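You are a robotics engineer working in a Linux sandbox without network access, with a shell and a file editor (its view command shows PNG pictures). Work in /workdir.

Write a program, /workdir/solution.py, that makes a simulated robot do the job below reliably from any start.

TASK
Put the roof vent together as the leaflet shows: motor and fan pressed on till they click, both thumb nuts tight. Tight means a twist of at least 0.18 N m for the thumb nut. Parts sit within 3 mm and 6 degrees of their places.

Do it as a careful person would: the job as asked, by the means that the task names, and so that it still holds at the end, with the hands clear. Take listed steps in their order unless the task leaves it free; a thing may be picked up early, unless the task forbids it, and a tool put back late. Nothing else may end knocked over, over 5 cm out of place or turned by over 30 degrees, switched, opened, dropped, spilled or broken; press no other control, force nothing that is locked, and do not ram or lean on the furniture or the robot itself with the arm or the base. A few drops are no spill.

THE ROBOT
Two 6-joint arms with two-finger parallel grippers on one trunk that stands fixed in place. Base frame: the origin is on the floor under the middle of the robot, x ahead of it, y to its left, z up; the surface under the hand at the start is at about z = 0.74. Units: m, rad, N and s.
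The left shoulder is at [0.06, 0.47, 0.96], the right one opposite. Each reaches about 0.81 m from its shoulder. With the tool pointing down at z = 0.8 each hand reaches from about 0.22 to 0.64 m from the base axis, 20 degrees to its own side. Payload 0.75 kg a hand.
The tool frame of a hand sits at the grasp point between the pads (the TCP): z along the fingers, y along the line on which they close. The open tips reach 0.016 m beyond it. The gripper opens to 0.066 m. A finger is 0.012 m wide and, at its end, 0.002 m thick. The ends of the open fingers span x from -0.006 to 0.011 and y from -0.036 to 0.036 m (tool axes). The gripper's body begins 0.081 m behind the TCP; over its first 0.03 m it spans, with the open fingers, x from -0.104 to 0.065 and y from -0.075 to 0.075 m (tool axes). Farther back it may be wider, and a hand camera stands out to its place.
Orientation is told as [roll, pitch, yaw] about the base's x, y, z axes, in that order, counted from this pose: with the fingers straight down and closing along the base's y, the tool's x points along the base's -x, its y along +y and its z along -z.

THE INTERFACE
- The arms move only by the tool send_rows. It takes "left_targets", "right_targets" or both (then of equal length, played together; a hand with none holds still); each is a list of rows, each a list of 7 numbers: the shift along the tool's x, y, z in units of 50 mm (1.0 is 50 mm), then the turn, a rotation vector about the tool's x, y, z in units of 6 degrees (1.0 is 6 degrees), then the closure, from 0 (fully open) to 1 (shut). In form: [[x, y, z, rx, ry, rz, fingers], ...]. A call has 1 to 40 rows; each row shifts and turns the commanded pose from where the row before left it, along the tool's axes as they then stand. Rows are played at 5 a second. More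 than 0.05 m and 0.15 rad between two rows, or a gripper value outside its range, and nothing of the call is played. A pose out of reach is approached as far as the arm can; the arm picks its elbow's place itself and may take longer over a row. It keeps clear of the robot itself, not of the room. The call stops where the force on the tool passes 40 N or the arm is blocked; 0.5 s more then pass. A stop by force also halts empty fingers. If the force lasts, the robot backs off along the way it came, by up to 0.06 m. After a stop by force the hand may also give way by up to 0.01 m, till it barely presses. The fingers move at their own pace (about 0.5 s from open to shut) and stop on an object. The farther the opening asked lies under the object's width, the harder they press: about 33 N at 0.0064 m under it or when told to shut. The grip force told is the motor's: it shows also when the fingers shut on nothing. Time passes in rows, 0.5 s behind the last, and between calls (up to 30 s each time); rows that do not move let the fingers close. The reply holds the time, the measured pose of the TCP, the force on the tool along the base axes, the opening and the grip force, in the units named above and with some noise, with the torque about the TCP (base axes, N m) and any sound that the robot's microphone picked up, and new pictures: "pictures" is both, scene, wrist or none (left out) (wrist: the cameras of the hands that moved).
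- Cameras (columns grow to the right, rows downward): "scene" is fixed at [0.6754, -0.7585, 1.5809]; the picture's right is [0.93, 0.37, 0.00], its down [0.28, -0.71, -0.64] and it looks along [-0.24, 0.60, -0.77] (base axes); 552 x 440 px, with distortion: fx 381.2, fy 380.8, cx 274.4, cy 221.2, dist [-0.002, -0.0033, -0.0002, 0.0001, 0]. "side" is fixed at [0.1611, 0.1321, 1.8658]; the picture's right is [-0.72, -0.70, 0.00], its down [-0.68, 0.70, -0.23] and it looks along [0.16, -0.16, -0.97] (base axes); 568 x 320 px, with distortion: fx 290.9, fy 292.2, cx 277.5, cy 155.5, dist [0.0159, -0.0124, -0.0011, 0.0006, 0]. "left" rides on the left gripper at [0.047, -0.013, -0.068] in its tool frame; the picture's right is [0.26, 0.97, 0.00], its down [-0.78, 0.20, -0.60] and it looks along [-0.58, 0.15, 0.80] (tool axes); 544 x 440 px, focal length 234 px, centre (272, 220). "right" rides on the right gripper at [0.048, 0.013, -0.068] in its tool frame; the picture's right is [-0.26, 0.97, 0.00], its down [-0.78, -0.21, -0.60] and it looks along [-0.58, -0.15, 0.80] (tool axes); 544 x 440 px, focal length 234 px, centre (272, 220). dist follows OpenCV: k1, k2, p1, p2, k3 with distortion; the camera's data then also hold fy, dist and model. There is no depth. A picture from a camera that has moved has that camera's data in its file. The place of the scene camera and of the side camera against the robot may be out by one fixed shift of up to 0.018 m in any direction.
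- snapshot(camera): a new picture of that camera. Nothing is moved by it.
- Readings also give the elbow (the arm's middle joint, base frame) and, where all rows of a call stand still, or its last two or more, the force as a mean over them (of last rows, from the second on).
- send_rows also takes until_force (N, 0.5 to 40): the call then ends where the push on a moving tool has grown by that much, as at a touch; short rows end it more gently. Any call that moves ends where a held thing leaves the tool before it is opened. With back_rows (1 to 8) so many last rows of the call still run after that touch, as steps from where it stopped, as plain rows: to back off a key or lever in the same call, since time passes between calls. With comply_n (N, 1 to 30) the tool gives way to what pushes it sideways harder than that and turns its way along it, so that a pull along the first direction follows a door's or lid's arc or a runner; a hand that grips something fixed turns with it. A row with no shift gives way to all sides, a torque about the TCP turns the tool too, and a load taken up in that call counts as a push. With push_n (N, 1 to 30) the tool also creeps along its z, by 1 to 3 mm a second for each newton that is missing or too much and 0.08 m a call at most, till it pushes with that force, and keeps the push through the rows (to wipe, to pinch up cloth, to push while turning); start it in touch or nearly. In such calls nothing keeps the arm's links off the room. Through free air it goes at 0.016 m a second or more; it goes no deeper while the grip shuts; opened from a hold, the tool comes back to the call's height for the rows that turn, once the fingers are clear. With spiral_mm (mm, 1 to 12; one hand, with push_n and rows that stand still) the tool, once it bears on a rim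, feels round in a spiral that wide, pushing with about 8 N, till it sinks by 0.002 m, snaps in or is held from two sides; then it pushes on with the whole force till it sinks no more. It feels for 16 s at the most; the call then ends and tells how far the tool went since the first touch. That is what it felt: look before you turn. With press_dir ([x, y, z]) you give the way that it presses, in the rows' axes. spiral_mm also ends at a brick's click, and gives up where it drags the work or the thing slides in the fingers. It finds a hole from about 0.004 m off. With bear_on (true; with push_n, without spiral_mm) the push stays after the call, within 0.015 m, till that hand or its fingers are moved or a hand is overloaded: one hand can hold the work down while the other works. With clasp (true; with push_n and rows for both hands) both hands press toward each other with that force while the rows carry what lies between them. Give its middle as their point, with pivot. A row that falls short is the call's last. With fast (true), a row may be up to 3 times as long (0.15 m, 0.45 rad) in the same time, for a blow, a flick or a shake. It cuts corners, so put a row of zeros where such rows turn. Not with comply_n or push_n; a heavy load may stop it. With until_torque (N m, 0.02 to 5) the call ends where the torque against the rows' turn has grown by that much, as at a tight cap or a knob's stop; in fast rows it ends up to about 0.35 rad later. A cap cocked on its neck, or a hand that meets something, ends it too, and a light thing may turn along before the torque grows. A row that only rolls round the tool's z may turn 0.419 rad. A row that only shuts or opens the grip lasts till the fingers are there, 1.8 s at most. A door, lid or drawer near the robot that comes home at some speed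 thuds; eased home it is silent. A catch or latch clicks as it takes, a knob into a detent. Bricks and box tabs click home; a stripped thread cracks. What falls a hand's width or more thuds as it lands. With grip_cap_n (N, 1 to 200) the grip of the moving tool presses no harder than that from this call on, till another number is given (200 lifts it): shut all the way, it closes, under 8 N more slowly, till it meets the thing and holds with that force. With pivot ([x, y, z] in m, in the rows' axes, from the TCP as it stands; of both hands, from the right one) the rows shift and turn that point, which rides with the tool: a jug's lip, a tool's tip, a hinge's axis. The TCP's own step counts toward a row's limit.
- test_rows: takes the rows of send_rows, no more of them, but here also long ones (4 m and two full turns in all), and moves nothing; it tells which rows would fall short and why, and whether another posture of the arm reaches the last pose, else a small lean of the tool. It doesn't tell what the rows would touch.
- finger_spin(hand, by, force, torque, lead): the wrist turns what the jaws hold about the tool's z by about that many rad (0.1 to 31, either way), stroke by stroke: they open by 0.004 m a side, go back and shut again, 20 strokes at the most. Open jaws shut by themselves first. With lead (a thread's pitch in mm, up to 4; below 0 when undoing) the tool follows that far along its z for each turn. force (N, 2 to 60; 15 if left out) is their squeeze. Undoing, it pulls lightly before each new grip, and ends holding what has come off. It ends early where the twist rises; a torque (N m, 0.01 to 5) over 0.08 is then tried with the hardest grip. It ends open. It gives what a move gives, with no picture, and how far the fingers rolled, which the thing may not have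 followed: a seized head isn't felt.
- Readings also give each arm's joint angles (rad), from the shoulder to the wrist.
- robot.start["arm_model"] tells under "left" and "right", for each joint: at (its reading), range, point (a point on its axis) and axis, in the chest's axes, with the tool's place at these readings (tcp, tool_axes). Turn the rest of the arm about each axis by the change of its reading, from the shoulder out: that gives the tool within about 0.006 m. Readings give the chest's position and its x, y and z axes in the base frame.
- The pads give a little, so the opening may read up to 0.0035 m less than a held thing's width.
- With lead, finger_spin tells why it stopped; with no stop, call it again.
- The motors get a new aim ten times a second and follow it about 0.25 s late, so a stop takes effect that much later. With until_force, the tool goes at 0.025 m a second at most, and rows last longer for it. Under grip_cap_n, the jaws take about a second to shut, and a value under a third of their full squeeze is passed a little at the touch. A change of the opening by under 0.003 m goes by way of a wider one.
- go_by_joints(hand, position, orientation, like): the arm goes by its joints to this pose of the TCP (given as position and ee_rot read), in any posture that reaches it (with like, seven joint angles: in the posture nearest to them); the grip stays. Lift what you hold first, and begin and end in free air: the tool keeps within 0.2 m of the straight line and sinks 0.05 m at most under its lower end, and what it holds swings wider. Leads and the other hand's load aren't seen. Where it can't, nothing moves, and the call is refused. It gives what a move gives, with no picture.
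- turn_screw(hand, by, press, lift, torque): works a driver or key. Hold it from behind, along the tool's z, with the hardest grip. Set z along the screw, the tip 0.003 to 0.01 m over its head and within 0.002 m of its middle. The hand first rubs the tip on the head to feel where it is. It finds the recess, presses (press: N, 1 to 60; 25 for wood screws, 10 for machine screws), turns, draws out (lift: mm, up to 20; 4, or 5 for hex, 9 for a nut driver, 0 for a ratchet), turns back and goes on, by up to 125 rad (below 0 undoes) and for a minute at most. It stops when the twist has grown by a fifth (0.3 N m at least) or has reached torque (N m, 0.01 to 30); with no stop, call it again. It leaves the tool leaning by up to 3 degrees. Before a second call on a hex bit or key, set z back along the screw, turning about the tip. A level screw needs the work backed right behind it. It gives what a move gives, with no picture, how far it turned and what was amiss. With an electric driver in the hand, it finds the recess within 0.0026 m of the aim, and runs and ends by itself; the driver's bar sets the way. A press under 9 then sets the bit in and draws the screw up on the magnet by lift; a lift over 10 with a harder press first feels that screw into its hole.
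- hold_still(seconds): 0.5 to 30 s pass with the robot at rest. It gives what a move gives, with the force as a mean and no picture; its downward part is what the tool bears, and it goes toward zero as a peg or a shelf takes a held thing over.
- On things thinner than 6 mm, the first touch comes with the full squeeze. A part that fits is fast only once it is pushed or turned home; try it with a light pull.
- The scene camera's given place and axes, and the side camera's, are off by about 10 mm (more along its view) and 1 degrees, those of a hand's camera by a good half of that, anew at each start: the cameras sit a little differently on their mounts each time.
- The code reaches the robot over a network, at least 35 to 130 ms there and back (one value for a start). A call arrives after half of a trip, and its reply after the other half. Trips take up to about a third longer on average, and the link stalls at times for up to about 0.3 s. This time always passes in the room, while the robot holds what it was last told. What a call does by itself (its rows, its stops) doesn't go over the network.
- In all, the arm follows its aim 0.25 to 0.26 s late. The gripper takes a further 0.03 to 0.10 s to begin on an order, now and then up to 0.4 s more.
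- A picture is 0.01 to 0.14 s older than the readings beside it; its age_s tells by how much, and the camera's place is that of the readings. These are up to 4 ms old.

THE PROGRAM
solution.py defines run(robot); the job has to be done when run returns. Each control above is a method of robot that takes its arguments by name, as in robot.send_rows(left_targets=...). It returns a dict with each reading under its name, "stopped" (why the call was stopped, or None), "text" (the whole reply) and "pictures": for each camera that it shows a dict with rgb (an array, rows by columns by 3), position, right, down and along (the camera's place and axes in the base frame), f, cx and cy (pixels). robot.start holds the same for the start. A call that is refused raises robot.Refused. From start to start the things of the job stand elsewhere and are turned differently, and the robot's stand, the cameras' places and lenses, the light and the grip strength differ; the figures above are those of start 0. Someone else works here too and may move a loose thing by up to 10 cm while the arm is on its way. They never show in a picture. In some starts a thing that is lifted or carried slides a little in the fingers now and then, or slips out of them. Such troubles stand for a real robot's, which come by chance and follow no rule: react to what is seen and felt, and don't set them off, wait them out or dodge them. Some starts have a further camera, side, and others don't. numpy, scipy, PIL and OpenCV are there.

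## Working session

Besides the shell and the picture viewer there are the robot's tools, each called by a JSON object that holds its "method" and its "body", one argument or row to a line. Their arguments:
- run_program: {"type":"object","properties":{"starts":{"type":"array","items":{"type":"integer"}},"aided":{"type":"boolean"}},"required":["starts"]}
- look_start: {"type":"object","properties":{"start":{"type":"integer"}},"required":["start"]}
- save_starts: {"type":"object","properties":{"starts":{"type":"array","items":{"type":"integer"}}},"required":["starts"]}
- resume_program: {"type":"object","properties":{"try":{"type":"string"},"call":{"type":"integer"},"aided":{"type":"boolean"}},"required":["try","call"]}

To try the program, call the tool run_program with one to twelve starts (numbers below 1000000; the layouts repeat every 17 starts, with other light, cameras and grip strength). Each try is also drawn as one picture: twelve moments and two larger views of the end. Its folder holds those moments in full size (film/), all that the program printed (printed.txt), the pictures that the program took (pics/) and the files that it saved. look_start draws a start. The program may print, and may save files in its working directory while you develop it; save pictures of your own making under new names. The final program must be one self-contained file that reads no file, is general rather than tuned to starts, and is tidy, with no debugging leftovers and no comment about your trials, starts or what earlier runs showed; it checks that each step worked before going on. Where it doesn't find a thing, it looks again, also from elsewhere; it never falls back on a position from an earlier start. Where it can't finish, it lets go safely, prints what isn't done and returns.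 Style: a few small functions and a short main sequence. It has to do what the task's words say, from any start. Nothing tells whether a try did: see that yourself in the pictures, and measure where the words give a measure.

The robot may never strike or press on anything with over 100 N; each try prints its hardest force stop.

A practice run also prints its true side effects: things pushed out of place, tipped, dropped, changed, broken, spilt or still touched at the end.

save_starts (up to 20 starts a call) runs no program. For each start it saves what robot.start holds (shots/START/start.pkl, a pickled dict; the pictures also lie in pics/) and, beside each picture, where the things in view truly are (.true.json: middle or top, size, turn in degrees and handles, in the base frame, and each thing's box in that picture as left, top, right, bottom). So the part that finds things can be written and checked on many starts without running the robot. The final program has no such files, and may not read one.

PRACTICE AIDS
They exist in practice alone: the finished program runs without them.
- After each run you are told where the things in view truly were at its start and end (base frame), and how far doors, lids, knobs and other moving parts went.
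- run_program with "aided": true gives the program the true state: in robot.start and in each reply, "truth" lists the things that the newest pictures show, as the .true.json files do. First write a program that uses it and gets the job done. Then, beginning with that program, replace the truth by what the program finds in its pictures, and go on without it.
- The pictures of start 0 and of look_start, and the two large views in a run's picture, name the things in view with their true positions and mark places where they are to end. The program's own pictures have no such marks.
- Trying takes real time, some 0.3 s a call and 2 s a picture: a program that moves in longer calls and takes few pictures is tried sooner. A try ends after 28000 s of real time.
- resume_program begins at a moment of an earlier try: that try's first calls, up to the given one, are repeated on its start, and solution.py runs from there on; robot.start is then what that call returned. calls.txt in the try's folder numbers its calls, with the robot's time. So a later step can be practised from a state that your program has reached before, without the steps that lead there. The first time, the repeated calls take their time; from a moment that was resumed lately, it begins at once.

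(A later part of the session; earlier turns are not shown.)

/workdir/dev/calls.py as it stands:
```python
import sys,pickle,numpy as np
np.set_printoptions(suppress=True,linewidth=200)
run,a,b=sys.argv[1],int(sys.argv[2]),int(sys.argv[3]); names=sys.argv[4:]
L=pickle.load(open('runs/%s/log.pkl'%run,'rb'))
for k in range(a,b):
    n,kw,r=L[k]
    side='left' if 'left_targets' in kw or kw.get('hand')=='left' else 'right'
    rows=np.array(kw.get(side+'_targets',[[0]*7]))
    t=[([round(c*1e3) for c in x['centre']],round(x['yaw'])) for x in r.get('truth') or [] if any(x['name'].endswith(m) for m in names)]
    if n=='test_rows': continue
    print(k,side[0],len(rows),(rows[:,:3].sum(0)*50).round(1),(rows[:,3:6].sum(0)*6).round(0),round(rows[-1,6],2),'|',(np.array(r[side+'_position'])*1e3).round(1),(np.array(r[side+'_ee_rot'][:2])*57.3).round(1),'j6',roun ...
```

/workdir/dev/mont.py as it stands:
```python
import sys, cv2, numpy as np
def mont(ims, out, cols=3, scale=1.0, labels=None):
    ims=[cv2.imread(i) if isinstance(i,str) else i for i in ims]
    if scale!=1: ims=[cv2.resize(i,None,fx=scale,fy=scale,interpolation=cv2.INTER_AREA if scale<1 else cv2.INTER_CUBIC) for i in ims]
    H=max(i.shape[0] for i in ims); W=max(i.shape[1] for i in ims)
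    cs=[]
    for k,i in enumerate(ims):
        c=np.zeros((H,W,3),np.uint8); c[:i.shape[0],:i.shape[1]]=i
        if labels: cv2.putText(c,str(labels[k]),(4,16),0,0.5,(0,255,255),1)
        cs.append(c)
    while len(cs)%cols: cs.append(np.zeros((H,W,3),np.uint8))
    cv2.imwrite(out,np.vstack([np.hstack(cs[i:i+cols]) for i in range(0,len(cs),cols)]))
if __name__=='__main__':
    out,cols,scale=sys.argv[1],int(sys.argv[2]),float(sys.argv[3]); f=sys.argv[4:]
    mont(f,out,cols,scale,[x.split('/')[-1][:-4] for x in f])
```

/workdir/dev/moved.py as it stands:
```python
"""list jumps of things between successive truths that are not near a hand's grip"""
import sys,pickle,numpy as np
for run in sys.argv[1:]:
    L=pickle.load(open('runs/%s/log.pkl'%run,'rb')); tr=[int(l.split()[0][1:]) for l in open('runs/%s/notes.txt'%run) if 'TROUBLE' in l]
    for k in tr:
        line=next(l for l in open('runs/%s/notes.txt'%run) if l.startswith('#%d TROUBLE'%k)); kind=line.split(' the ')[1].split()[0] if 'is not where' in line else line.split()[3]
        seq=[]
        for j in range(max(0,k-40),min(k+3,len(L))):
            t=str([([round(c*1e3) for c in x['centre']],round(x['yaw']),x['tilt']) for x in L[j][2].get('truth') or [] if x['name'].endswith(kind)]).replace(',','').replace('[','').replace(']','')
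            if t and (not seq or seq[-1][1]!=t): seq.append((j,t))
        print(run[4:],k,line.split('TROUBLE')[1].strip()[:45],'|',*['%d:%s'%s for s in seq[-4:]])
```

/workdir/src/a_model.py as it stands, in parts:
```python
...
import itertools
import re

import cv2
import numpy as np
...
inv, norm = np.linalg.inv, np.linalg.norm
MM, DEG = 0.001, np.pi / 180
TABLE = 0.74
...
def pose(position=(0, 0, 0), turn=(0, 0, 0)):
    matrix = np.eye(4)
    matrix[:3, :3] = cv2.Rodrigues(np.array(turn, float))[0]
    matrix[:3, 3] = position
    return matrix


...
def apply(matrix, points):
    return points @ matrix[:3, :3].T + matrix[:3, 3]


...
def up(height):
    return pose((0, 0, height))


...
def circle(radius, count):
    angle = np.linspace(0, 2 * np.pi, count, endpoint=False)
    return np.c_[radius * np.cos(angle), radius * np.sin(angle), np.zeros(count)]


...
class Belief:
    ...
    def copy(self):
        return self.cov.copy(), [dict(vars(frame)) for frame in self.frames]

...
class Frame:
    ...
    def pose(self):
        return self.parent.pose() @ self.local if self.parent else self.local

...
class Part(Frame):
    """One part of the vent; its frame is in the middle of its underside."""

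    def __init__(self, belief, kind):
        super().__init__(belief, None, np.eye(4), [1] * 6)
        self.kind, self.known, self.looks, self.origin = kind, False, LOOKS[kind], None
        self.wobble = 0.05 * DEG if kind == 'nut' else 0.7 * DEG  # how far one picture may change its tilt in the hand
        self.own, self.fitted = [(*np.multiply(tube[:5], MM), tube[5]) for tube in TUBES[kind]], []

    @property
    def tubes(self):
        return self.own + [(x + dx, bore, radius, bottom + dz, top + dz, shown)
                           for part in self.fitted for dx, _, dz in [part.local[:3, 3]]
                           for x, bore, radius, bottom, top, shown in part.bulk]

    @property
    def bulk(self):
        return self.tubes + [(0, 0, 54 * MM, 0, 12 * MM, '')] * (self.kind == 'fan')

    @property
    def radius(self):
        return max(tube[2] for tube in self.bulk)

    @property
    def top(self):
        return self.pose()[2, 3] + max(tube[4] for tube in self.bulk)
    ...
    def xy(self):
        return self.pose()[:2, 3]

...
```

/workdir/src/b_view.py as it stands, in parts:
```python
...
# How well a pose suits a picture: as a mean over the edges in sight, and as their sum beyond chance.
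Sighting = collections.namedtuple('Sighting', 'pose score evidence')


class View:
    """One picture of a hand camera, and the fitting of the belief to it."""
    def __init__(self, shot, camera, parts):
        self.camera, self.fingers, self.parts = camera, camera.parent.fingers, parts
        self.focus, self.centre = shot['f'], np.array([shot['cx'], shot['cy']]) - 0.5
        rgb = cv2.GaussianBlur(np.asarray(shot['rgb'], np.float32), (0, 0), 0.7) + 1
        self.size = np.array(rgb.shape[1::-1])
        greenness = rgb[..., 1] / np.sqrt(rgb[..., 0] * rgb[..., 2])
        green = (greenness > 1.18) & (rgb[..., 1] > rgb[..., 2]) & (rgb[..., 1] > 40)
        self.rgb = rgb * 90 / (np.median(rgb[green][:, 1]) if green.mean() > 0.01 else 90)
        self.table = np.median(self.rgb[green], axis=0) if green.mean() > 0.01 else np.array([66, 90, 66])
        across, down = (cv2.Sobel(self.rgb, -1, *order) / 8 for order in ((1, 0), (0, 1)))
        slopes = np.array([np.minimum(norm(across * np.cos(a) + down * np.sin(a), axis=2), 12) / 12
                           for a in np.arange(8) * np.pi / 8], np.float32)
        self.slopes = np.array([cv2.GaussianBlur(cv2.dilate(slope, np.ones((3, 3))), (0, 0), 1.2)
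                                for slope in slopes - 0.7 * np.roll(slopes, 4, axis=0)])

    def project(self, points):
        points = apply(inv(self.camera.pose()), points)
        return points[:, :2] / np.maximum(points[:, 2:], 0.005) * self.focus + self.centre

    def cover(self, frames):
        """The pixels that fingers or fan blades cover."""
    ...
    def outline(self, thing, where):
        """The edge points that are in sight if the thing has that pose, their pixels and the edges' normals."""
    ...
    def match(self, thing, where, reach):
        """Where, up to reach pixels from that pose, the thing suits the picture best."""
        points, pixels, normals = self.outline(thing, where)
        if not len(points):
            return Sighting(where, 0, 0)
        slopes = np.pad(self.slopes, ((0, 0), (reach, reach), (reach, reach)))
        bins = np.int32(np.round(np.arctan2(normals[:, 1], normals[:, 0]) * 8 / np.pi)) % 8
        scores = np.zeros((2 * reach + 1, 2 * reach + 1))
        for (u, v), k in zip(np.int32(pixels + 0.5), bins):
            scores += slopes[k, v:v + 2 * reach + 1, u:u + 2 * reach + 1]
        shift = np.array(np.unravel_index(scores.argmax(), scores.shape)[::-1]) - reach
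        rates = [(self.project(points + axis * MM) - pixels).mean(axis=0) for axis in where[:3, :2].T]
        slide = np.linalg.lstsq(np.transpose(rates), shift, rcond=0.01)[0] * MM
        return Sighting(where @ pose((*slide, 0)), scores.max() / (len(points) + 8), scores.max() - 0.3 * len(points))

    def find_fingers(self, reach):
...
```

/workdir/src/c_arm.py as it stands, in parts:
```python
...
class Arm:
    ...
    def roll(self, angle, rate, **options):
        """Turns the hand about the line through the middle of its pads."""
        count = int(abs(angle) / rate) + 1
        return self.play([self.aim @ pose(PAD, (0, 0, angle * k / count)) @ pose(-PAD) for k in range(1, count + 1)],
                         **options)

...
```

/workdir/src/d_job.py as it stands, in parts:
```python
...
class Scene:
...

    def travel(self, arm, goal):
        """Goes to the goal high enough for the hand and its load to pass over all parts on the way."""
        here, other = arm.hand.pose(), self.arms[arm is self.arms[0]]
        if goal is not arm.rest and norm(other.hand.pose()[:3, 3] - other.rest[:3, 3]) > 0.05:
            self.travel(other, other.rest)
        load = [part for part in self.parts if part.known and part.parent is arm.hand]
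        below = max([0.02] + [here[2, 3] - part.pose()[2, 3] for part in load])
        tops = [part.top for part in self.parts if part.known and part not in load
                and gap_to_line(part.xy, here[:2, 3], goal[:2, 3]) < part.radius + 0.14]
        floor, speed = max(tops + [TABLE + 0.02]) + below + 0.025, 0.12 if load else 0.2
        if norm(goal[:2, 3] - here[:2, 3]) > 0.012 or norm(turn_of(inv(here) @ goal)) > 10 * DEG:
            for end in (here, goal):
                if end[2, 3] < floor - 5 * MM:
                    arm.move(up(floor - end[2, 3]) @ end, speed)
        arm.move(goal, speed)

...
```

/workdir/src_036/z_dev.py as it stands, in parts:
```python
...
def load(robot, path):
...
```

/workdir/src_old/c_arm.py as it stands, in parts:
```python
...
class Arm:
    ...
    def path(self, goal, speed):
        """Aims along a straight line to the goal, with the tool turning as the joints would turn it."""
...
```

```bash
cd /workdir; for n in 0 1 2 3 4 5 6 7 8 9 10 11; do grep -h "DROP\|FAILED" runs/037_start$n/notes.txt | sed -E "s/^#[0-9]+ DROP/$n/; s/'(name|centre|size|yaw|tilt|foot_top_z)': //g; s/, 'box.*//; s/, / /g" | cut -c1-170; done; python3 dev/moved.py 037_start0 037_start4 037_start8 | cut -c1-260;  python3 dev/calls.py 037_start0 60 200 nut | awk '/w 0.0/{f=1} {a[NR]=$0} END{for(i=1;i<=NR;i++) if(a[i] ~ /w 0.0/){for(j=i-9;j<=i;j++) print a[j]; break}}' | cut -c1-150
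```

```text
0 drop2 [311 313 315 317] motor False [0.354 0.201] [0.361 0.011] {'fan motor' [0.364 0.161 0.76] [0.036 0.036 0.041] -44.0 0 [0.74 0.781]}
0 drop4 [361 363 365 367] spacer False [ 0.273 -0.26 ] [0.361 0.011] {'spacer' [0.271 -0.248 0.75] [0.018 0.018 0.04] -46.0 90 [0.738 0.762]}
0 drop5 [410 412 414 416] spacer False [ 0.271 -0.436] [0.361 0.011] {'spacer' [0.299 -0.411 0.76] [0.018 0.018 0.04] -39.0 0 [0.74 0.78]}
0 drop8 [459 461 463 465] nut False [ 0.285 -0.168] [0.361 0.011] {'thumb nut' [0.285 -0.17 0.747] [0.027 0.027 0.015] 30.0 0 [0.74 0.755]}
0 drop1 [510 512 514 516] screen True [0.369 0.033] [0.361 0.011] {'fly screen' [0.368 0.029 0.79] [0.114 0.114 0.018] 149.0 10 [0.767 0.812]}
1 drop4 [477 479 481 483] spacer False [ 0.286 -0.303] [0.367 0.011] {'spacer' [0.11 -0.307 0.01] [0.018 0.018 0.04] 97.0 90 [-0.003 0.022]}
1 drop5 [526 528 530 532] spacer False [0.301 0.166] [0.367 0.011] {'spacer' [0.225 0.132 0.01] [0.018 0.018 0.04] -24.0 90 [-0.003 0.022]}
1 drop8 [577 579 581 583] nut False [ 0.385 -0.223] [0.367 0.011] {'thumb nut' [0.442 -0.23 0.747] [0.027 0.027 0.015] 57.0 0 [0.74 0.755]}
1 drop2 [627 629 631 633] motor True [0.367 0.004] [0.367 0.011] {'fan motor' [0.365 -0.024 0.778] [0.036 0.036 0.041] 123.0 51 [0.746 0.81]}
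2 drop4 [458 460 462 464] spacer False [ 0.285 -0.268] [ 0.341 -0.004] {'spacer' [0.635 -0.077 0.76] [0.018 0.018 0.04] 35.0 0 [0.74 0.78]}
2 drop5 [512 514 516 518] spacer False [ 0.372 -0.204] [ 0.342 -0.004] {'spacer' [0.372 -0.206 0.76] [0.018 0.018 0.04] -4.0 0 [0.74 0.78]}
2 drop8 [562 564 566 568] nut False [ 0.504 -0.101] [ 0.342 -0.004] {'thumb nut' [0.505 -0.102 0.747] [0.027 0.027 0.015] 11.0 0 [0.74 0.755]}
2 drop3 [613 615 617 619] fan True [0.343 0.098] [ 0.342 -0.004] {'fan' [0.372 0.221 0.753] [0.104 0.106 0.026] 144.0 180 [0.74 0.766]}
3 drop5 [529 531 533 535] spacer False [0.302 0.185] [0.347 0.01 ] {'spacer' [0.259 0.242 0.75] [0.018 0.018 0.04] -147.0 90 [0.737 0.763]}
3 drop8 [580 582 584 586] nut False [ 0.389 -0.204] [0.347 0.01 ] {'thumb nut' [0.391 -0.205 0.747] [0.027 0.027 0.015] -117.0 0 [0.74 0.755]}
3 drop4 [629 631 633 635] spacer True [ 0.331 -0.104] [0.347 0.01 ] {'spacer' [0.317 -0.129 0.75] [0.018 0.018 0.04] 146.0 90 [0.738 0.761]}
4 drop8 [858 860 862 864] nut False [ 0.301 -0.147] [0.34  0.012] {'thumb nut' [0.341 -0.211 0.747] [0.027 0.027 0.015] 66.0 0 [0.74 0.755]}
4 drop6 [948 950 952 954] dome True [ 0.44  -0.084] [0.339 0.012] {'vent dome' [0.487 -0.124 0.769] [0.21 0.21 0.05] 70.0 2 [0.739 0.798]}
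5 drop8 [1029 1031 1033 1035] nut False [ 0.29  -0.252] [ 0.382 -0.014] {'thumb nut' [0.333 -0.238 0.747] [0.027 0.027 0.015] -175.0 0 [0.74 0.755]}
5 drop7 [1084 1086 1088 1090] nut True [0.414 0.01 ] [ 0.382 -0.014] {'thumb nut' [0.374 -0.094 0.842] [0.027 0.027 0.015] 115.0 180 [0.835 0.85]}
6 drop2 [318 320 322 324] motor False [0.304 0.382] [0.345 0.   ] {'fan motor' [0.294 0.386 0.76] [0.036 0.036 0.041] 124.0 0 [0.74 0.781]}
6 drop4 [367 369 371 373] spacer False [ 0.494 -0.121] [0.345 0.   ] {'spacer' [0.488 -0.091 0.75] [0.018 0.018 0.04] 126.0 90 [0.739 0.76]}
6 drop5 [415 417 419 421] spacer False [ 0.529 -0.025] [0.345 0.   ] {'spacer' [0.571 -0.065 0.76] [0.018 0.018 0.04] -124.0 0 [0.74 0.78]}
6 drop8 [464 466 468 470] nut False [0.285 0.204] [0.345 0.   ] {'thumb nut' [0.281 0.206 0.747] [0.027 0.027 0.015] -130.0 0 [0.74 0.755]}
6 drop1 [515 517 519 521] screen True [0.353 0.03 ] [0.345 0.   ] {'fly screen' [0.399 0.133 0.753] [0.114 0.114 0.018] -4.0 4 [0.739 0.767]}
7 drop4 [465 467 469 471] spacer False [0.558 0.063] [0.357 0.008] {'spacer' [0.516 0.023 0.75] [0.018 0.018 0.04] 65.0 90 [0.739 0.76]}
7 drop5 [515 517 519 521] spacer False [0.305 0.227] [0.357 0.008] {'spacer' [0.271 0.253 0.76] [0.018 0.018 0.04] -15.0 0 [0.74 0.78]}
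7 drop8 [563 565 567 569] nut False [ 0.3   -0.147] [0.357 0.008] {'thumb nut' [0.276 -0.191 0.747] [0.027 0.027 0.015] 167.0 0 [0.74 0.755]}
7 drop2 [633 635 637 639] motor True [0.358 0.019] [0.357 0.008] {'fan motor' [0.364 0.036 0.77] [0.036 0.036 0.041] -5.0 89 [0.745 0.795]}
8 drop4 [824 826 828 830] spacer False [0.303 0.211] [ 0.325 -0.014] {'spacer' [0.297 0.138 0.76] [0.018 0.018 0.04] 93.0 0 [0.74 0.78]}
8 drop5 [872 874 876 878] spacer False [0.286 0.222] [ 0.325 -0.014] {'spacer' [0.253 0.248 0.75] [0.018 0.018 0.04] 60.0 90 [0.737 0.763]}
8 drop8 [923 925 927 929] nut False [ 0.387 -0.302] [ 0.325 -0.015] {'thumb nut' [0.387 -0.302 0.747] [0.027 0.027 0.015] 65.0 0 [0.74 0.755]}
8 drop3 [974 976 978 980] fan True [0.331 0.012] [ 0.325 -0.015] {'fan' [0.364 0.082 0.769] [0.104 0.106 0.026] -4.0 24 [0.736 0.803]}
9 drop5 [558 560 562 564] spacer False [ 0.425 -0.181] [ 0.349 -0.007] {'spacer' [0.402 -0.203 0.75] [0.018 0.018 0.04] -52.0 90 [0.737 0.762]}
9 drop8 [609 611 613 615] nut False [ 0.309 -0.232] [ 0.349 -0.007] {'thumb nut' [0.356 -0.251 0.747] [0.027 0.027 0.015] -169.0 0 [0.74 0.755]}
9 drop4 [662 664 666 668] spacer True [0.332 0.041] [ 0.349 -0.007] {'spacer' [0.402 -0.203 0.75] [0.018 0.018 0.04] -52.0 90 [0.737 0.762]}
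10 drop8 [864 866 868 870] nut False [ 0.3   -0.166] [ 0.326 -0.018] {'thumb nut' [0.271 -0.209 0.747] [0.027 0.027 0.015] -15.0 0 [0.74 0.755]}
10 drop6 [915 917 919 921] dome True [ 0.327 -0.044] [ 0.326 -0.018] {'vent dome' [0.295 -0.14 0.814] [0.21 0.21 0.05] 129.0 29 [0.736 0.891]}
11 drop8 [1105 1107 1109 1111] nut False [ 0.312 -0.202] [0.327 0.018] {'thumb nut' [0.324 -0.2 0.747] [0.027 0.027 0.015] 112.0 0 [0.74 0.755]}
11 drop7 [1155 1157 1159 1161] nut True [ 0.304 -0.101] [0.327 0.018] {'thumb nut' [0.311 -0.102 0.747] [0.027 0.027 0.015] 41.0 0 [0.74 0.755]}
start0 90 shift nut stopped in row 1 (left hand): the h | 87:(284 179 803 -22 0) (299 -160 747 30 0) 88:(285 180 803 -22 0) (299 -160 747 30 0) 89:(285 179 764 -22 0) (299 -160 747 30 0) 90:(285 179 747 -22 0) (299 -160 747 30 0)
start4 894 <lambda> dome stopped in row 1 (right hand):  | 890:(680 -274 770 119 0) 891:(681 -275 772 119 0) 892:(680 -275 774 119 0) 893:(682 -274 765 118 0)
start8 380 drag base a pose is out of reach | 379:(346 7 795 158 0) 380:(344 6 794 158 0) 381:(342 6 794 158 0) 382:(340 7 794 157 0)
81 l 1 [-1.6  3.1 -4.9] [-0. -1. -0.] 1.0 | [319.1  21.3 766.3] [4.  1.9] j6 1 w 26.2 [2.8, -4.5, -2.7] [([314 22 755] -31) ([299 -160 747] 30)]
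82 l 1 [ 0.5  0.8 -4.9] [-0. -0.  0.] 1.0 | [319.2  21.2 771.3] [4.  1.9] j6 1 w 26.2 [0.8, -2.4, -2.1] [([314 22 760] -31) ([299 -160 747] 30)]
83 l 1 [ 0.5  0.8 -4.9] [-0. -0.  0.] 1.0 | [319.5  21.1 777.3] [4.  1.8] j6 1 w 26.2 [0.9, -2.8, -1.7] [([314 21 766] -31) ([299 -160 747] 30)]
84 l 1 [ 8.3 -2.  -3.5] [-0.  2. -0.] 1.0 | [315.2  29.7 779.7] [4.  4.6] j6 0 w 26.2 [-0.5, -0.2, -1.9] [([309 30 768] -31) ([299 -160 747] 30)]
85 l 5 [ 13.    7.7 -97.8] [-0.  3. -1.] 1.0 | [313.2  35.2 876.6] [4.5 7.2] j6 0 w 26.2 [1.2, -0.2, -2.6] [([306 37 865] -31) ([299 -160 747] 30)]
86 l 7 [140.2  59.8  12.5] [ 1. -2. -7.] 1.0 | [292.5 180.1 891.1] [4.2 3.4] j6 1 w 26.2 [2.6, -2.8, -0.4] [([285 179 879] -22) ([299 -160 747] 30)]
87 l 4 [-1.9 -7.6 83.1] [ 1. -0.  1.] 1.0 | [289.8 180.1 815.8] [3.4 2.2] j6 1 w 26.2 [-0.3, -1.0, 1.8] [([284 179 803] -22) ([299 -160 747] 30)]
88 l 1 [0. 0. 0.] [ 0.  0. -0.] 1.0 | [290.1 180.4 815.2] [3.5 2.1] j6 1 w 26.2 [1.1, -0.4, 2.0] [([285 180 803] -22) ([299 -160 747] 30)]
89 l 1 [-0.3 -1.3 14.7] [ 0. -0.  0.] 1.0 | [290.4 179.8 800.8] [3.5 2.1] j6 1 w 26.5 [0.4, -1.3, 2.4] [([285 179 764] -22) ([299 -160 747] 30)]
90 l 1 [0. 0. 0.] [-0. -0.  0.] 1.0 | [290.8 180.3 800.4] [3.6 2.1] j6 1 w 0.0 [0.3, 0.1, -0.7] [([285 179 747] -22) ([299 -160 747] 30)]
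```

```bash
cd /workdir; nproc; cat > dev/drops.py <<'E'
import sys,pickle,re,numpy as np,cv2; sys.path.insert(0,'/workdir/dev'); import off
def cases(prefix='037'):
    import glob
    out=[]
    for f in sorted(glob.glob('/workdir/runs/%s_*/notes.txt'%prefix),key=lambda f:int(re.findall(r'start(\d+)',f)[0])):
        for l in open(f):
            m=re.match(r'#\d+ DROP (\w+) (\[.*?\]) (\w+) (\w+) \[(.*?)\] \[.*?\] (.*)',l)
            if m: out.append(dict(run=f.split('/')[-2],state=m[1],ks=eval(m[2]),kind=m[3],over=m[4]=='True',xy=np.array(m[5].split(),float),t=eval(m[6])))
    return out
def setup(c,G):
    L,job,view=off.load(c['run'],G); st=pickle.load(open('/workdir/runs/%s/state_%s.pkl'%(c['run'],c['state']),'rb')); fr=job.belief.frames; job.belief.cov=st['cov']
    for f,d in zip(fr,st['frames']):
        vars(f).update({k:v for k,v in d.items() if k!='own'}); f.parent=None if d['parent'] is None else fr[d['parent']]; f.fitted=[fr[i] for i in d['fitted']]
    for a,d in zip(job.arms,st['arms']): vars(a).update(d)
    return L,job,view,job.parts[int(c['state'][4:])]
if __name__=='__main__':
    ims=[]
    for c in cases():
        if c['over'] or c['t']['tilt']==90 and c['t']['centre'][2]>.7 and len(ims)<2:
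            L=pickle.load(open('/workdir/runs/%s/log.pkl'%c['run'],'rb')); p=list(L[c['ks'][0]][2]['pictures'].values())[0]
            im=np.ascontiguousarray(cv2.imdecode(p['rgb'],1)[:280,92:452,::-1]); cv2.putText(im,c['run'][9:]+c['kind'],(4,16),0,.6,(0,255,255)); ims.append(im)
    from mont import mont; mont(ims,'/workdir/view/a.png',5)
E
python3 dev/drops.py
```

```text
2
```

View /workdir/view/a.png

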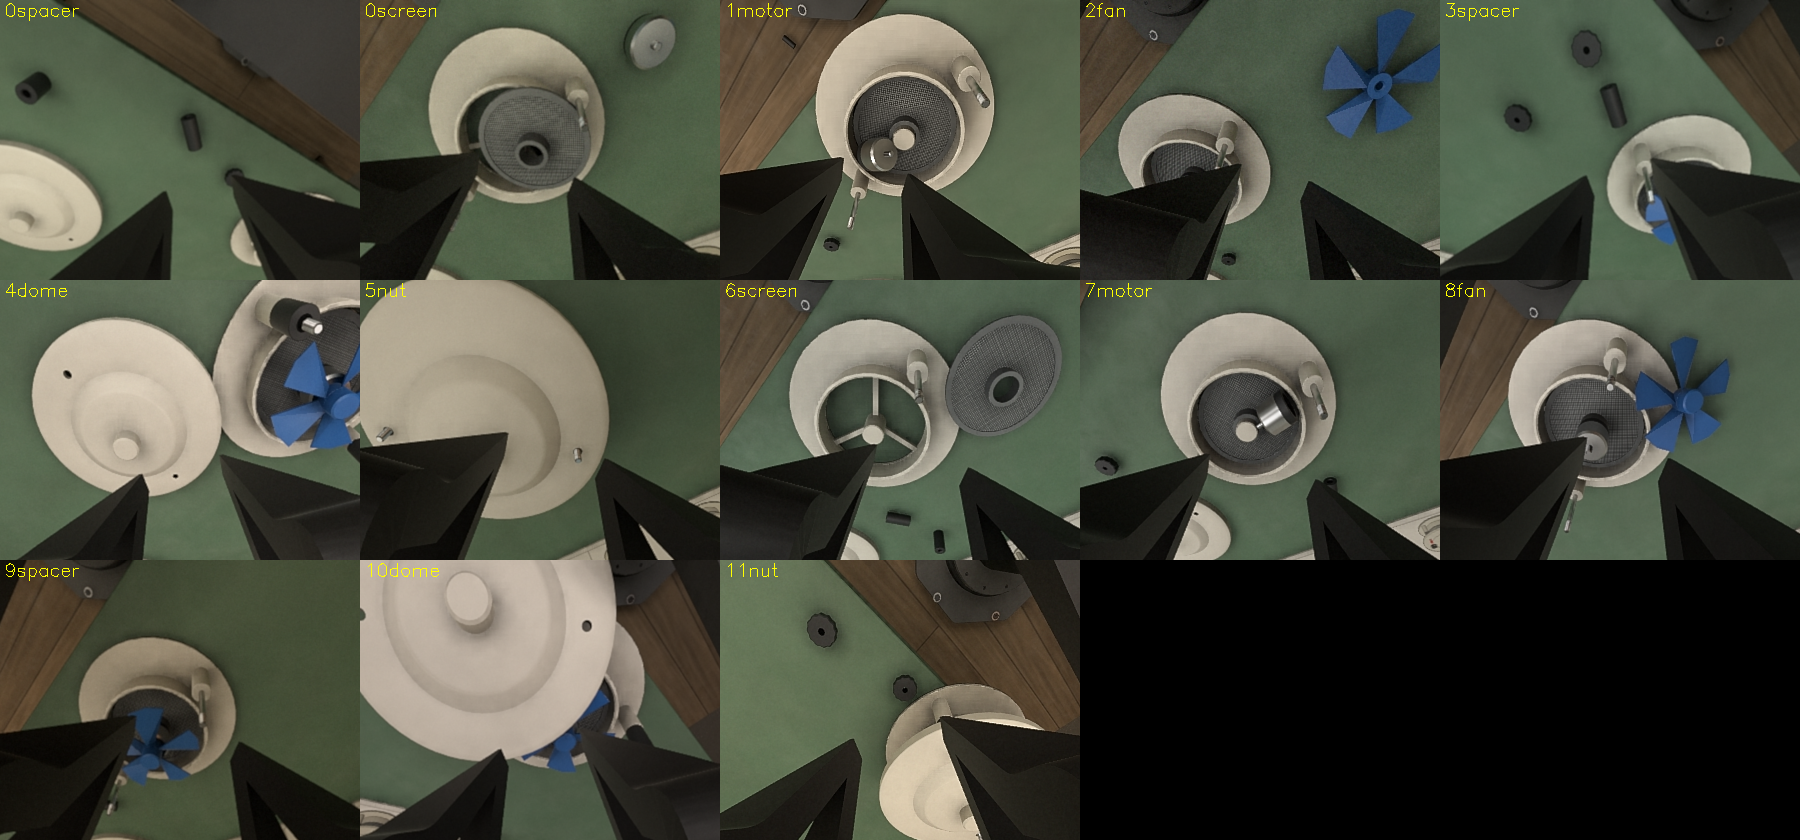

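```bash
cd /workdir; cat > /tmp/e.py <<'E'
import sys; sys.path.insert(0,'dev'); from ed import *
rep(A,"import re\n","import re\nimport types\n")
rep(A,"""    @property
    def top(self):
        return self.pose()[2, 3] + max(tube[4] for tube in self.bulk)
""","""    @property
    def height(self):
        return max(tube[4] for tube in self.bulk)

    def rims(self, where):
        \"\"\"Points round the tops and bottoms of the part's tubes if it has that pose.\"\"\"
        return apply(where, np.vstack([circle(radius, 8 + int(radius / (2 * MM))) + [x, 0, z]
                                       for x, _, radius, *ends, _ in self.bulk for z in ends]))
""")
rep(B,"""        rates = [(self.project(points + axis * MM) - pixels).mean(axis=0) for axis in where[:3, :2].T]
        slide = np.linalg.lstsq(np.transpose(rates), shift, rcond=0.01)[0] * MM
        return Sighting(where @ pose((*slide, 0)), scores.max() / (len(points) + 8), scores.max() - 0.3 * len(points))
""","""        axes = (np.eye(3) if thing in self.parts else where[:3, :3])[:, :2]
        rates = [(self.project(points + axis * MM) - pixels).mean(axis=0) for axis in axes.T]
        slide = axes @ np.linalg.lstsq(np.transpose(rates), shift, rcond=0.01)[0] * MM
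        return Sighting(pose(slide) @ where, scores.max() / (len(points) + 8), scores.max() - 0.3 * len(points))
""")
rep(B,"""        slopes = np.pad(self.slopes, ((0, 0), (reach, reach), (reach, reach)))
""","")
rep(B,"""        for (u, v), k in zip(np.int32(pixels + 0.5), bins):
            scores += slopes[k, v:v + 2 * reach + 1, u:u + 2 * reach + 1]
""","""        for (u, v), k in zip(np.int32(pixels + 0.5) + BORDER - reach, bins):
            scores += self.slopes[k, v:v + 2 * reach + 1, u:u + 2 * reach + 1]
""")
rep(B,"""        self.slopes = np.array([cv2.GaussianBlur(cv2.dilate(slope, np.ones((3, 3))), (0, 0), 1.2)
                                for slope in slopes - 0.7 * np.roll(slopes, 4, axis=0)])
""","""        self.slopes = np.array([np.pad(cv2.GaussianBlur(cv2.dilate(slope, np.ones((3, 3))), (0, 0), 1.2), BORDER)
                                for slope in slopes - 0.7 * np.roll(slopes, 4, axis=0)])

    def keep(self):
        \"\"\"Makes the view last when the hand moves on, with the edges of the fingers and known parts taken out.\"\"\"
        slopes = self.slopes[:, BORDER:-BORDER, BORDER:-BORDER]
        slopes[:, self.cover(self.fingers)] = 0
        for part in [part for part in self.parts if part.known]:
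            _, pixels, normals = self.outline(part, part.pose())
            for (u, v), k in zip(np.int32(pixels + 0.5), self.bins(normals)):
                slopes[np.arange(k - 1, k + 2) % 8, v - 3:v + 4, u - 3:u + 4] = 0
        self.camera, self.fingers = types.SimpleNamespace(pose=self.camera.pose().copy), []
        return self

    @staticmethod
    def bins(normals):
        return np.int32(np.round(np.arctan2(normals[:, 1], normals[:, 0]) * 8 / np.pi)) % 8
""")
rep(B,"""        bins = np.int32(np.round(np.arctan2(normals[:, 1], normals[:, 0]) * 8 / np.pi)) % 8
""","")
rep(B,"BORDER - reach, bins):","BORDER - reach, self.bins(normals)):")
rep(B,"""Sighting = collections.namedtuple('Sighting', 'pose score evidence')
""","""Sighting = collections.namedtuple('Sighting', 'pose score evidence')
# The farthest that an outline is shifted over a picture, in pixels.
BORDER = 80
""")
open(B,'a').write('''

def hunt(views, part, xy, ground):
    """The pose, at any tilt and at most as high as it can lie on the ground near xy, that suits all views best."""
    def rate(where):
        sunk = max(TABLE - 2 * MM - part.rims(where)[:, 2].min(), 0)
        return sum(view.match(part, where, 0).evidence for view in views) - sunk / MM * 5

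    def turned(where, shift, turn):
        return pose(shift) @ where @ pose(middle, turn) @ pose(-middle)

    chance, middle = np.random.default_rng(0), np.array([0, 0, part.height / 2])
    squat, tries = part.radius > part.height, []
    for view in views * 200:
        tilt = min(chance.uniform(0, 45 if squat else 130), 90) * DEG
        where = pose(xy.tolist() + [0], (0, 0, chance.uniform(0, 360 * DEG))) @ pose(turn=(0, tilt, 0))
        where = where @ pose(turn=(0, 0, chance.uniform(0, 360 * DEG))) @ pose(-middle)
        where = up(TABLE + (ground - TABLE) * chance.random() ** 3 - part.rims(where)[:, 2].min()) @ where
        tries.append((view.match(part, where, BORDER), view.camera.pose()[:3, 3]))
    poses = []
    for seen, eye in sorted(tries, key=lambda one: -one[0].evidence)[:30]:
        ray = eye - apply(seen.pose, middle)
        poses.append(max((pose(ray / ray[2] * rise) @ seen.pose for rise in np.arange(-30, 61, 6) * MM), key=rate))
    rated = [(rate(where), where) for where in poses]
    for spread in 0.8 ** np.arange(12):
        rated = sorted(rated, key=lambda one: -one[0])[:int(2 + 10 * spread)]
        for k, (merit, where) in enumerate(rated):
            for _ in range(14):
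                size = spread * chance.random(6).round()
                other = turned(where, *np.split(chance.normal(0, size * np.repeat([3 * MM, 12 * DEG], 3)), 2))
                rated[k] = merit, where = max((merit, where), (rate(other), other), key=lambda one: one[0])
    return max(rated, key=lambda one: one[0])[1]
''')
rep(D,'''    def travel(self, arm, goal):''','''    def ground(self, points, reach, part=None):
        """For each point, how high the table or the other parts stand within that reach of it, seen from above."""
        tops = np.array([[0, 0, TABLE, 9]] + [[*apply(other.pose(), np.array([x, 0, top])), radius]
                                              for other in self.parts if other.known and other is not part
                                              for x, _, radius, _, top, _ in other.bulk])
        near = norm(np.atleast_2d(points)[:, None, :2] - tops[:, :2], axis=2) < tops[:, 3] + reach
        return (near * tops[:, 2]).max(axis=1)

    def travel(self, arm, goal):''')
E
python3 /tmp/e.py; cat > dev/hunt.py <<'E'
import sys,time,numpy as np,cv2; sys.path.insert(0,'/workdir/dev'); import off,drops; from mont import mont
np.set_printoptions(suppress=True,linewidth=170); G=off.env(); ims=[]
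cs=[c for c in drops.cases() if c['t']['centre'][2]>.7 and np.linalg.norm(c['xy']-c['t']['centre'][:2])<.15 and (c['over'] or c['t']['tilt']==90)]
sel=eval(sys.argv[1]) if len(sys.argv)>1 else range(len(cs))
for i in sel:
    if i>=len(cs): break
    c=cs[i]; L,job,view,part=drops.setup(c,G); part.known=False
    # parts dropped earlier stand in the belief although they may lie
    views=[view(k)[1].keep() for k in c['ks'][:3]]; t0=time.time()
    w=G['hunt'](views,part,c['xy'],job.ground(c['xy'],part.radius+.02)[0])
    s=[v.match(part,w,1) for v in views]; mid=G['apply'](w,np.array([0,0,c['t']['size'][2]/2]))
    print(i,c['run'][4:],c['kind'],'err',((mid-c['t']['centre'])*1e3).round(),'tilt',round(np.degrees(np.arccos(w[2,2]))),c['t']['tilt'],[round(float(x.score),2) for x in s],[round(x.evidence) for x in s],'%.0fs'%(time.time()-t0),flush=True)
    row=[]
    for v in views:
        im=np.uint8(np.clip(v.rgb*1.3,0,255)[...,::-1]).copy(); u0,v0=np.clip(v.project(mid[None])[0].astype(int)-70,0,[404,300])
        im=cv2.resize(im[v0:v0+140,u0:u0+140],None,fx=2,fy=2,interpolation=cv2.INTER_CUBIC)
        for a,b in (v.outline(part,w)[1]+.5-[u0,v0])*2-.5: cv2.circle(im,(int(a),int(b)),1,(0,0,255),-1)
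        row.append(im)
    cv2.imwrite('/workdir/view/h%02d.png'%i,np.hstack(row))
E
export OMP_NUM_THREADS=1 OPENBLAS_NUM_THREADS=1; python3 dev/hunt.py 'range(0,30,2)' > /tmp/h0 2>&1 & python3 dev/hunt.py 'range(1,30,2)' > /tmp/h1 2>&1; wait; sort -n /tmp/h0 /tmp/h1
```

```text
0 start0 spacer err [ 2.  2. -2.] tilt 90 90 [0.72, 0.73, 0.7] [35, 36, 33] 9s
1 start0 screen err [ 0.  5. -2.] tilt 12 10 [0.57, 0.59, 0.59] [100, 108, 111] 20s
2 start1 motor err [-4.  8.  1.] tilt 47 51 [0.57, 0.52, 0.54] [41, 33, 37] 12s
3 start2 fan err [ -66. -191.   32.] tilt 44 180 [0.4, 0.3, 0.18] [15, 2, -12] 13s
4 start3 spacer err [-3. -1.  3.] tilt 77 90 [0.72, 0.67, 0.71] [34, 31, 34] 8s
5 start3 spacer err [-2. -2. -0.] tilt 93 90 [0.73, 0.75, 0.72] [35, 37, 35] 9s
6 start4 dome err [-2. -2. -0.] tilt 2 2 [0.75, 0.82, 0.67] [100, 77, 83] 14s
7 start5 nut err [ 27. 134.   1.] tilt 75 180 [0.31, 0.66, 0.2] [3, 28, -4] 7s
8 start6 spacer err [ 1. -1. -1.] tilt 90 90 [0.66, 0.73, 0.74] [30, 35, 37] 9s
9 start6 screen err [-2.  0.  6.] tilt 5 4 [0.79, 0.62, 0.8] [187, 121, 90] 19s
10 start7 spacer err [-2.  6.  1.] tilt 102 90 [0.64, 0.73, 0.72] [29, 35, 35] 9s
11 start7 motor err [ 8. 12. -2.] tilt 80 89 [0.47, 0.53, 0.58] [22, 29, 33] 12s
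12 start8 spacer err [ 2. -1. -1.] tilt 93 90 [0.74, 0.75, 0.75] [36, 37, 37] 10s
13 start8 fan err [-0.  0.  9.] tilt 26 24 [0.69, 0.55, 0.68] [64, 40, 57] 13s
14 start9 spacer err [-3.  3. -1.] tilt 93 90 [0.7, 0.75, 0.73] [33, 37, 35] 9s
15 start10 dome err [12. 16. -0.] tilt 18 29 [0.35, 0.33, 0.38] [9, 6, 16] 13s
16 start11 nut err [-8. -1.  0.] tilt 2 0 [0.68, 0.7, 0.71] [29, 30, 31] 8s
```

```bash
cd /workdir; python3 dev/mont.py view/a.png 2 1 view/h01.png view/h02.png view/h04.png view/h09.png view/h11.png view/h13.png view/h15.png view/h10.png
```

```text
(no output)
```

View /workdir/view/a.png

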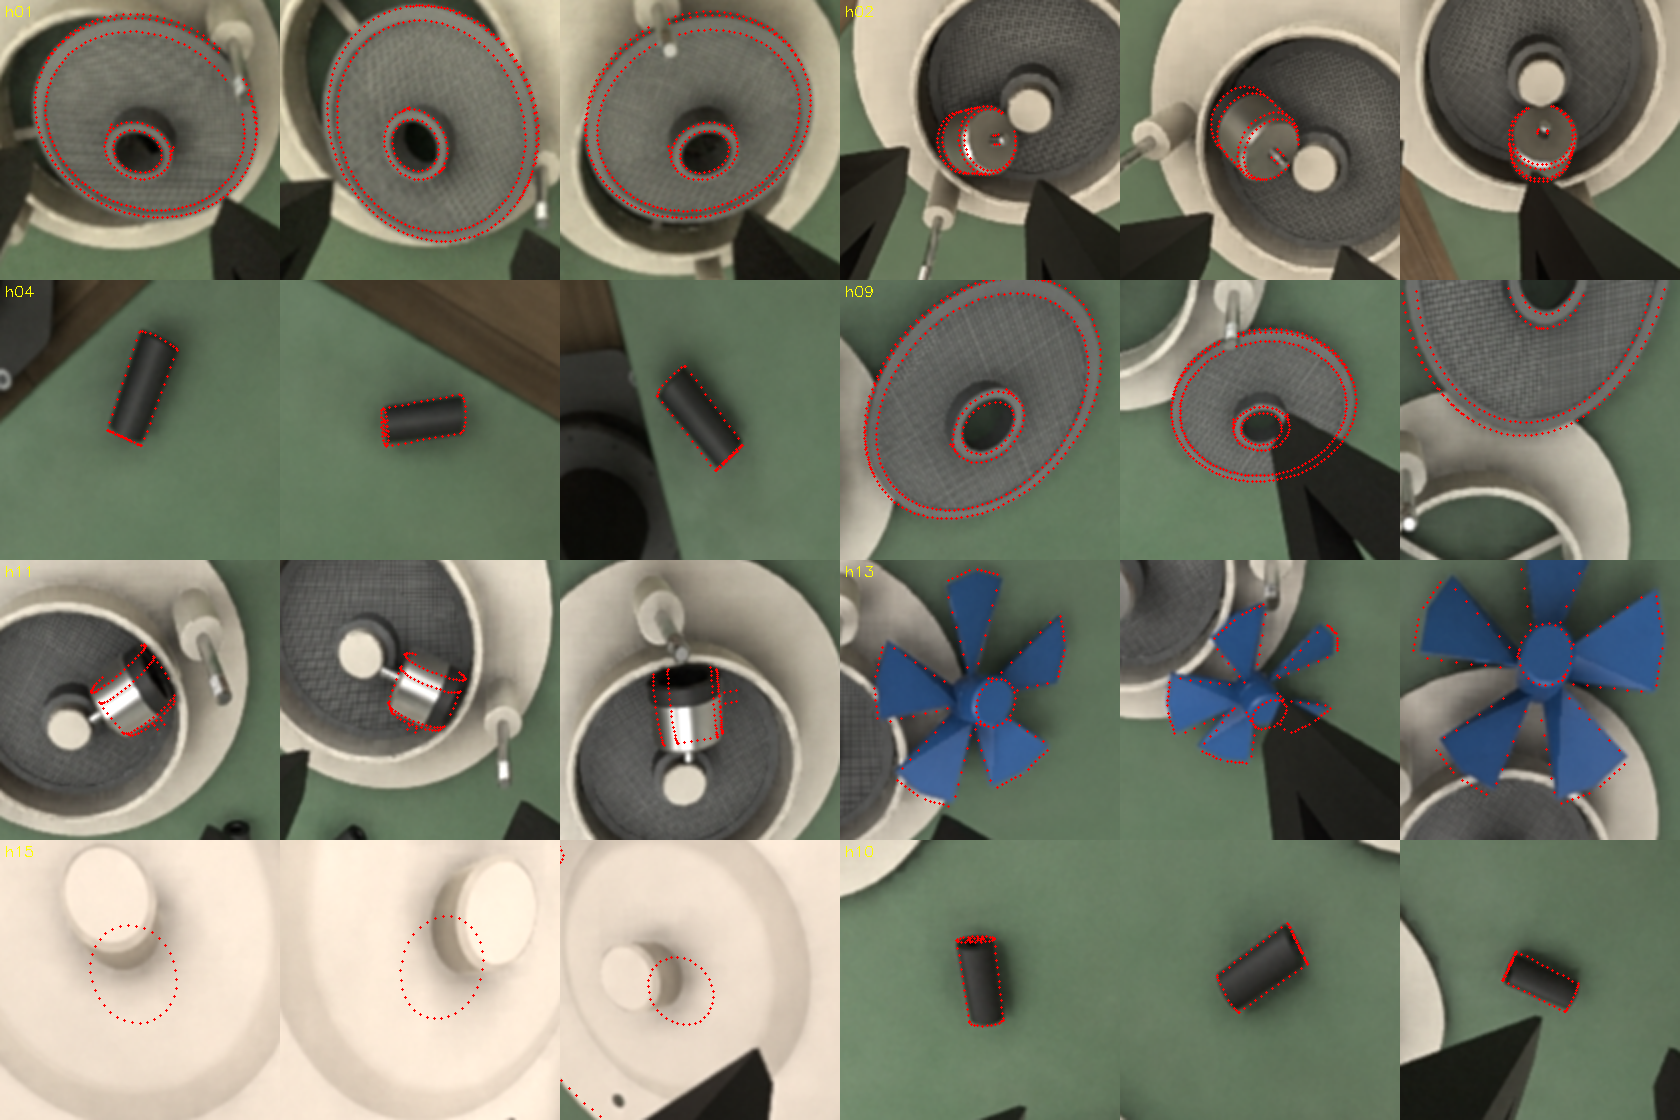

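```bash
cd /workdir; cat dev/plansim.py; python3 - <<'E'
import pickle,numpy as np
s=pickle.load(open('shots/0/start.pkl','rb'))
for side in ('left','right'): print(np.round(s['arm_model'][side]['range'],2).tolist())
E
grep -h -o "test_rows.*" runs/035_*/notes.txt | sed 's/[0-9.]\+/N/g' | cut -c1-260 | sort | uniq -c | sort -rn | head
```

```text
import sys, pickle, time, os
os.chdir('/tmp'); src=''.join(open('/workdir/src/'+f).read() for f in ('a_model.py','b_view.py','c_arm.py','d_job.py'))
LOG=[]; OUT=[]
def note(*a):
    if a[0] in('SHIFT','DRAG','FIT','TROUBLE'): OUT.append(a)
def true_of(*a): return []
def save(*a): pass
exec(src)
lay=pickle.load(open('/workdir/dev/layouts.pkl','rb'))
class R:
    def test_rows(s,**k): return dict(text='')
_ct=Arm.can_take
def ct(s,g):
    b=apply(g,np.array([0,0,-.1])); return _ct(s,g) and (g[2,3]>.83 or b[0]>(.24 if abs(g[0,0])<.9 else .228)+.008)
Arm.can_take=ct
class Sim(Job):
    def travel(s,*a): pass
    def check(s,arm,*t,**k): return list(t)
    def find(s,p): pass
    def let_go(s): pass
    def release(s,arm,p): arm.hand.local=inv(arm.hand.parent.pose())@arm.rest; arm.hand.joints=arm.hand.solve(arm.hand.local,arm.hand.zero)
    def click(s,*a): pass
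    def tighten(s,nut):
        arm=min(s.arms,key=lambda arm:norm(nut.pose()[:3,3]-arm.shoulder)); OUT.append(('T',round(arm.stretch(arm.tool(nut.pose()[:3,3]+[0,0,.05])),2)))
    def pick(s,arm,part,tool,foot=None):
        s.foot=foot; arm.hand.local=inv(arm.hand.parent.pose())@tool; arm.hand.joints=arm.joints_for(tool); arm.grip=arm.play=arm.rise=lambda *a:None
        def move(goal,speed):
            way=goal[:3,3]-tool[:3,3]; b=s.base; p=apply(b.pose(),foot)[:2]; c=b.xy.copy(); d=way[:2]/50
            for _ in range(50):
                u=(p-c)/norm(p-c); tail=p-u*.17; p=p+d; u=(p-tail)/norm(p-tail); c=p-u*STUD
                g=s.room(c,b)
                if g<0.004: OUT.append(('BUMP',round(g*1e3))); 
            u=u*np.sign(foot[0]); b.stand(c,np.arctan2(u[1],u[0]))
        arm.move=move
    def lift(s,arm,part,tool): s.pick(arm,part,tool); part.reset(arm.hand,inv(tool)@part.pose(),[1]*6)
    def lower(s,arm,part,target,things,depth): arm.hand.local=inv(arm.hand.parent.pose())@target()@inv(part.local); arm.hand.joints=arm.joints_for(arm.hand.pose()); return depth-OVER
for i in map(int,sys.argv[1:]) if sys.argv[1:] else range(17):
    r=R(); r.start=pickle.load(open(f'/workdir/shots/{i}/start.pkl','rb')); job=Sim(r); OUT.clear(); t=time.time()
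    for n,c,y in lay[i]:
        k=n.split()[-1]; p=next((p for p in job.parts if p.kind==k and not p.known),None)
        if p: p.stand(np.array(c),y*DEG)
    try: job.bring_base(); OUT.append(('@',job.base.xy.round(2),round(job.base.yaw/DEG))); [job.attempt(job.fit,p) for p in job.parts[1:]]; [job.tighten(p) for p in job.parts[-2:]]
    except Trouble as e: OUT.append(('FAIL',e))
    def f(a):
        if a[0]=='SHIFT': return 'S:%s>%d,%d%s%d'%(a[1][:3],a[3][0]*100+.5,round(a[3][1]*100),a[4][0],a[6])
        if a[0]=='DRAG': return 'D%s%d'%(a[1][0],a[7])
        if a[0]=='FIT': return '%s%s%d'%(a[1][:2],a[3][0].upper(),a[5])
        return ''.join(map(str,a))
    o=[f(a) for a in OUT]; o=[x for k,x in enumerate(o) if not(x.startswith('BUMP') and o[k+1].startswith('BUMP'))]
    print(i,' '.join(o),'%.0fs'%(time.time()-t))
[[-3.05, 3.05], [-1.82, 1.22], [0.0, 0.0], [0.03, 3.11], [-3.05, 3.05], [-1.83, 2.2], [-3.05, 3.05]]
[[-3.05, 3.05], [-1.82, 1.22], [0.0, 0.0], [0.03, 3.11], [-3.05, 3.05], [-1.83, 2.2], [-3.05, 3.05]]
    367 test_rows every row is in reach
     31 test_rows left hand would fall short: row N, N (row N: the arm would meet the other arm; short by N m and N rad; no clear posture reaches the last pose from here; it does with the tool turned by [-N, -N, N] rad about the base axes)
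     29 test_rows left hand would fall short: row N (row N: the arm would meet the robot's body; short by N m and N rad; no clear posture reaches the last pose from here; it does with the tool turned by [-N, N, N] rad about the base axes)
     11 test_rows left hand would fall short: row N (row N: the arm would meet the robot's body; short by N m and N rad; no clear posture reaches the last pose from here; it does with the tool turned by [N, N, -N] rad about the base axes)
     11 test_rows left hand would fall short: row N (row N: the arm would meet the robot's body; short by N m and N rad; no clear posture reaches the last pose from here; it does with the tool turned by [-N, N, -N] rad about the base axes)
     10 test_rows left hand would fall short: row N (row N: the arm would meet the robot's body; short by N m and N rad; no clear posture reaches the last pose from here; it does with the tool turned by [N, N, N] rad about the base axes)
      5 test_rows right hand would fall short: row N, N (row N: the arm would meet the other arm; short by N m and N rad; no clear posture reaches the last pose from here; it does with the tool turned by [N, -N, N] rad about the base axes)
      4 test_rows left hand would fall short: row N, N (row N: the arm would meet the other arm; short by N m and N rad; another posture of the arm reaches the last pose)
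      3 test_rows left hand would fall short: row N (row N: the arm would meet the other arm; short by N m and N rad; another posture of the arm reaches the last pose)
      2 test_rows right hand would fall short: row N, N (row N: the arm would meet the other arm; short by N m and N rad; no clear posture reaches the last pose from here; it does with the tool turned by [-N, -N, -N] rad about the base axes)
```

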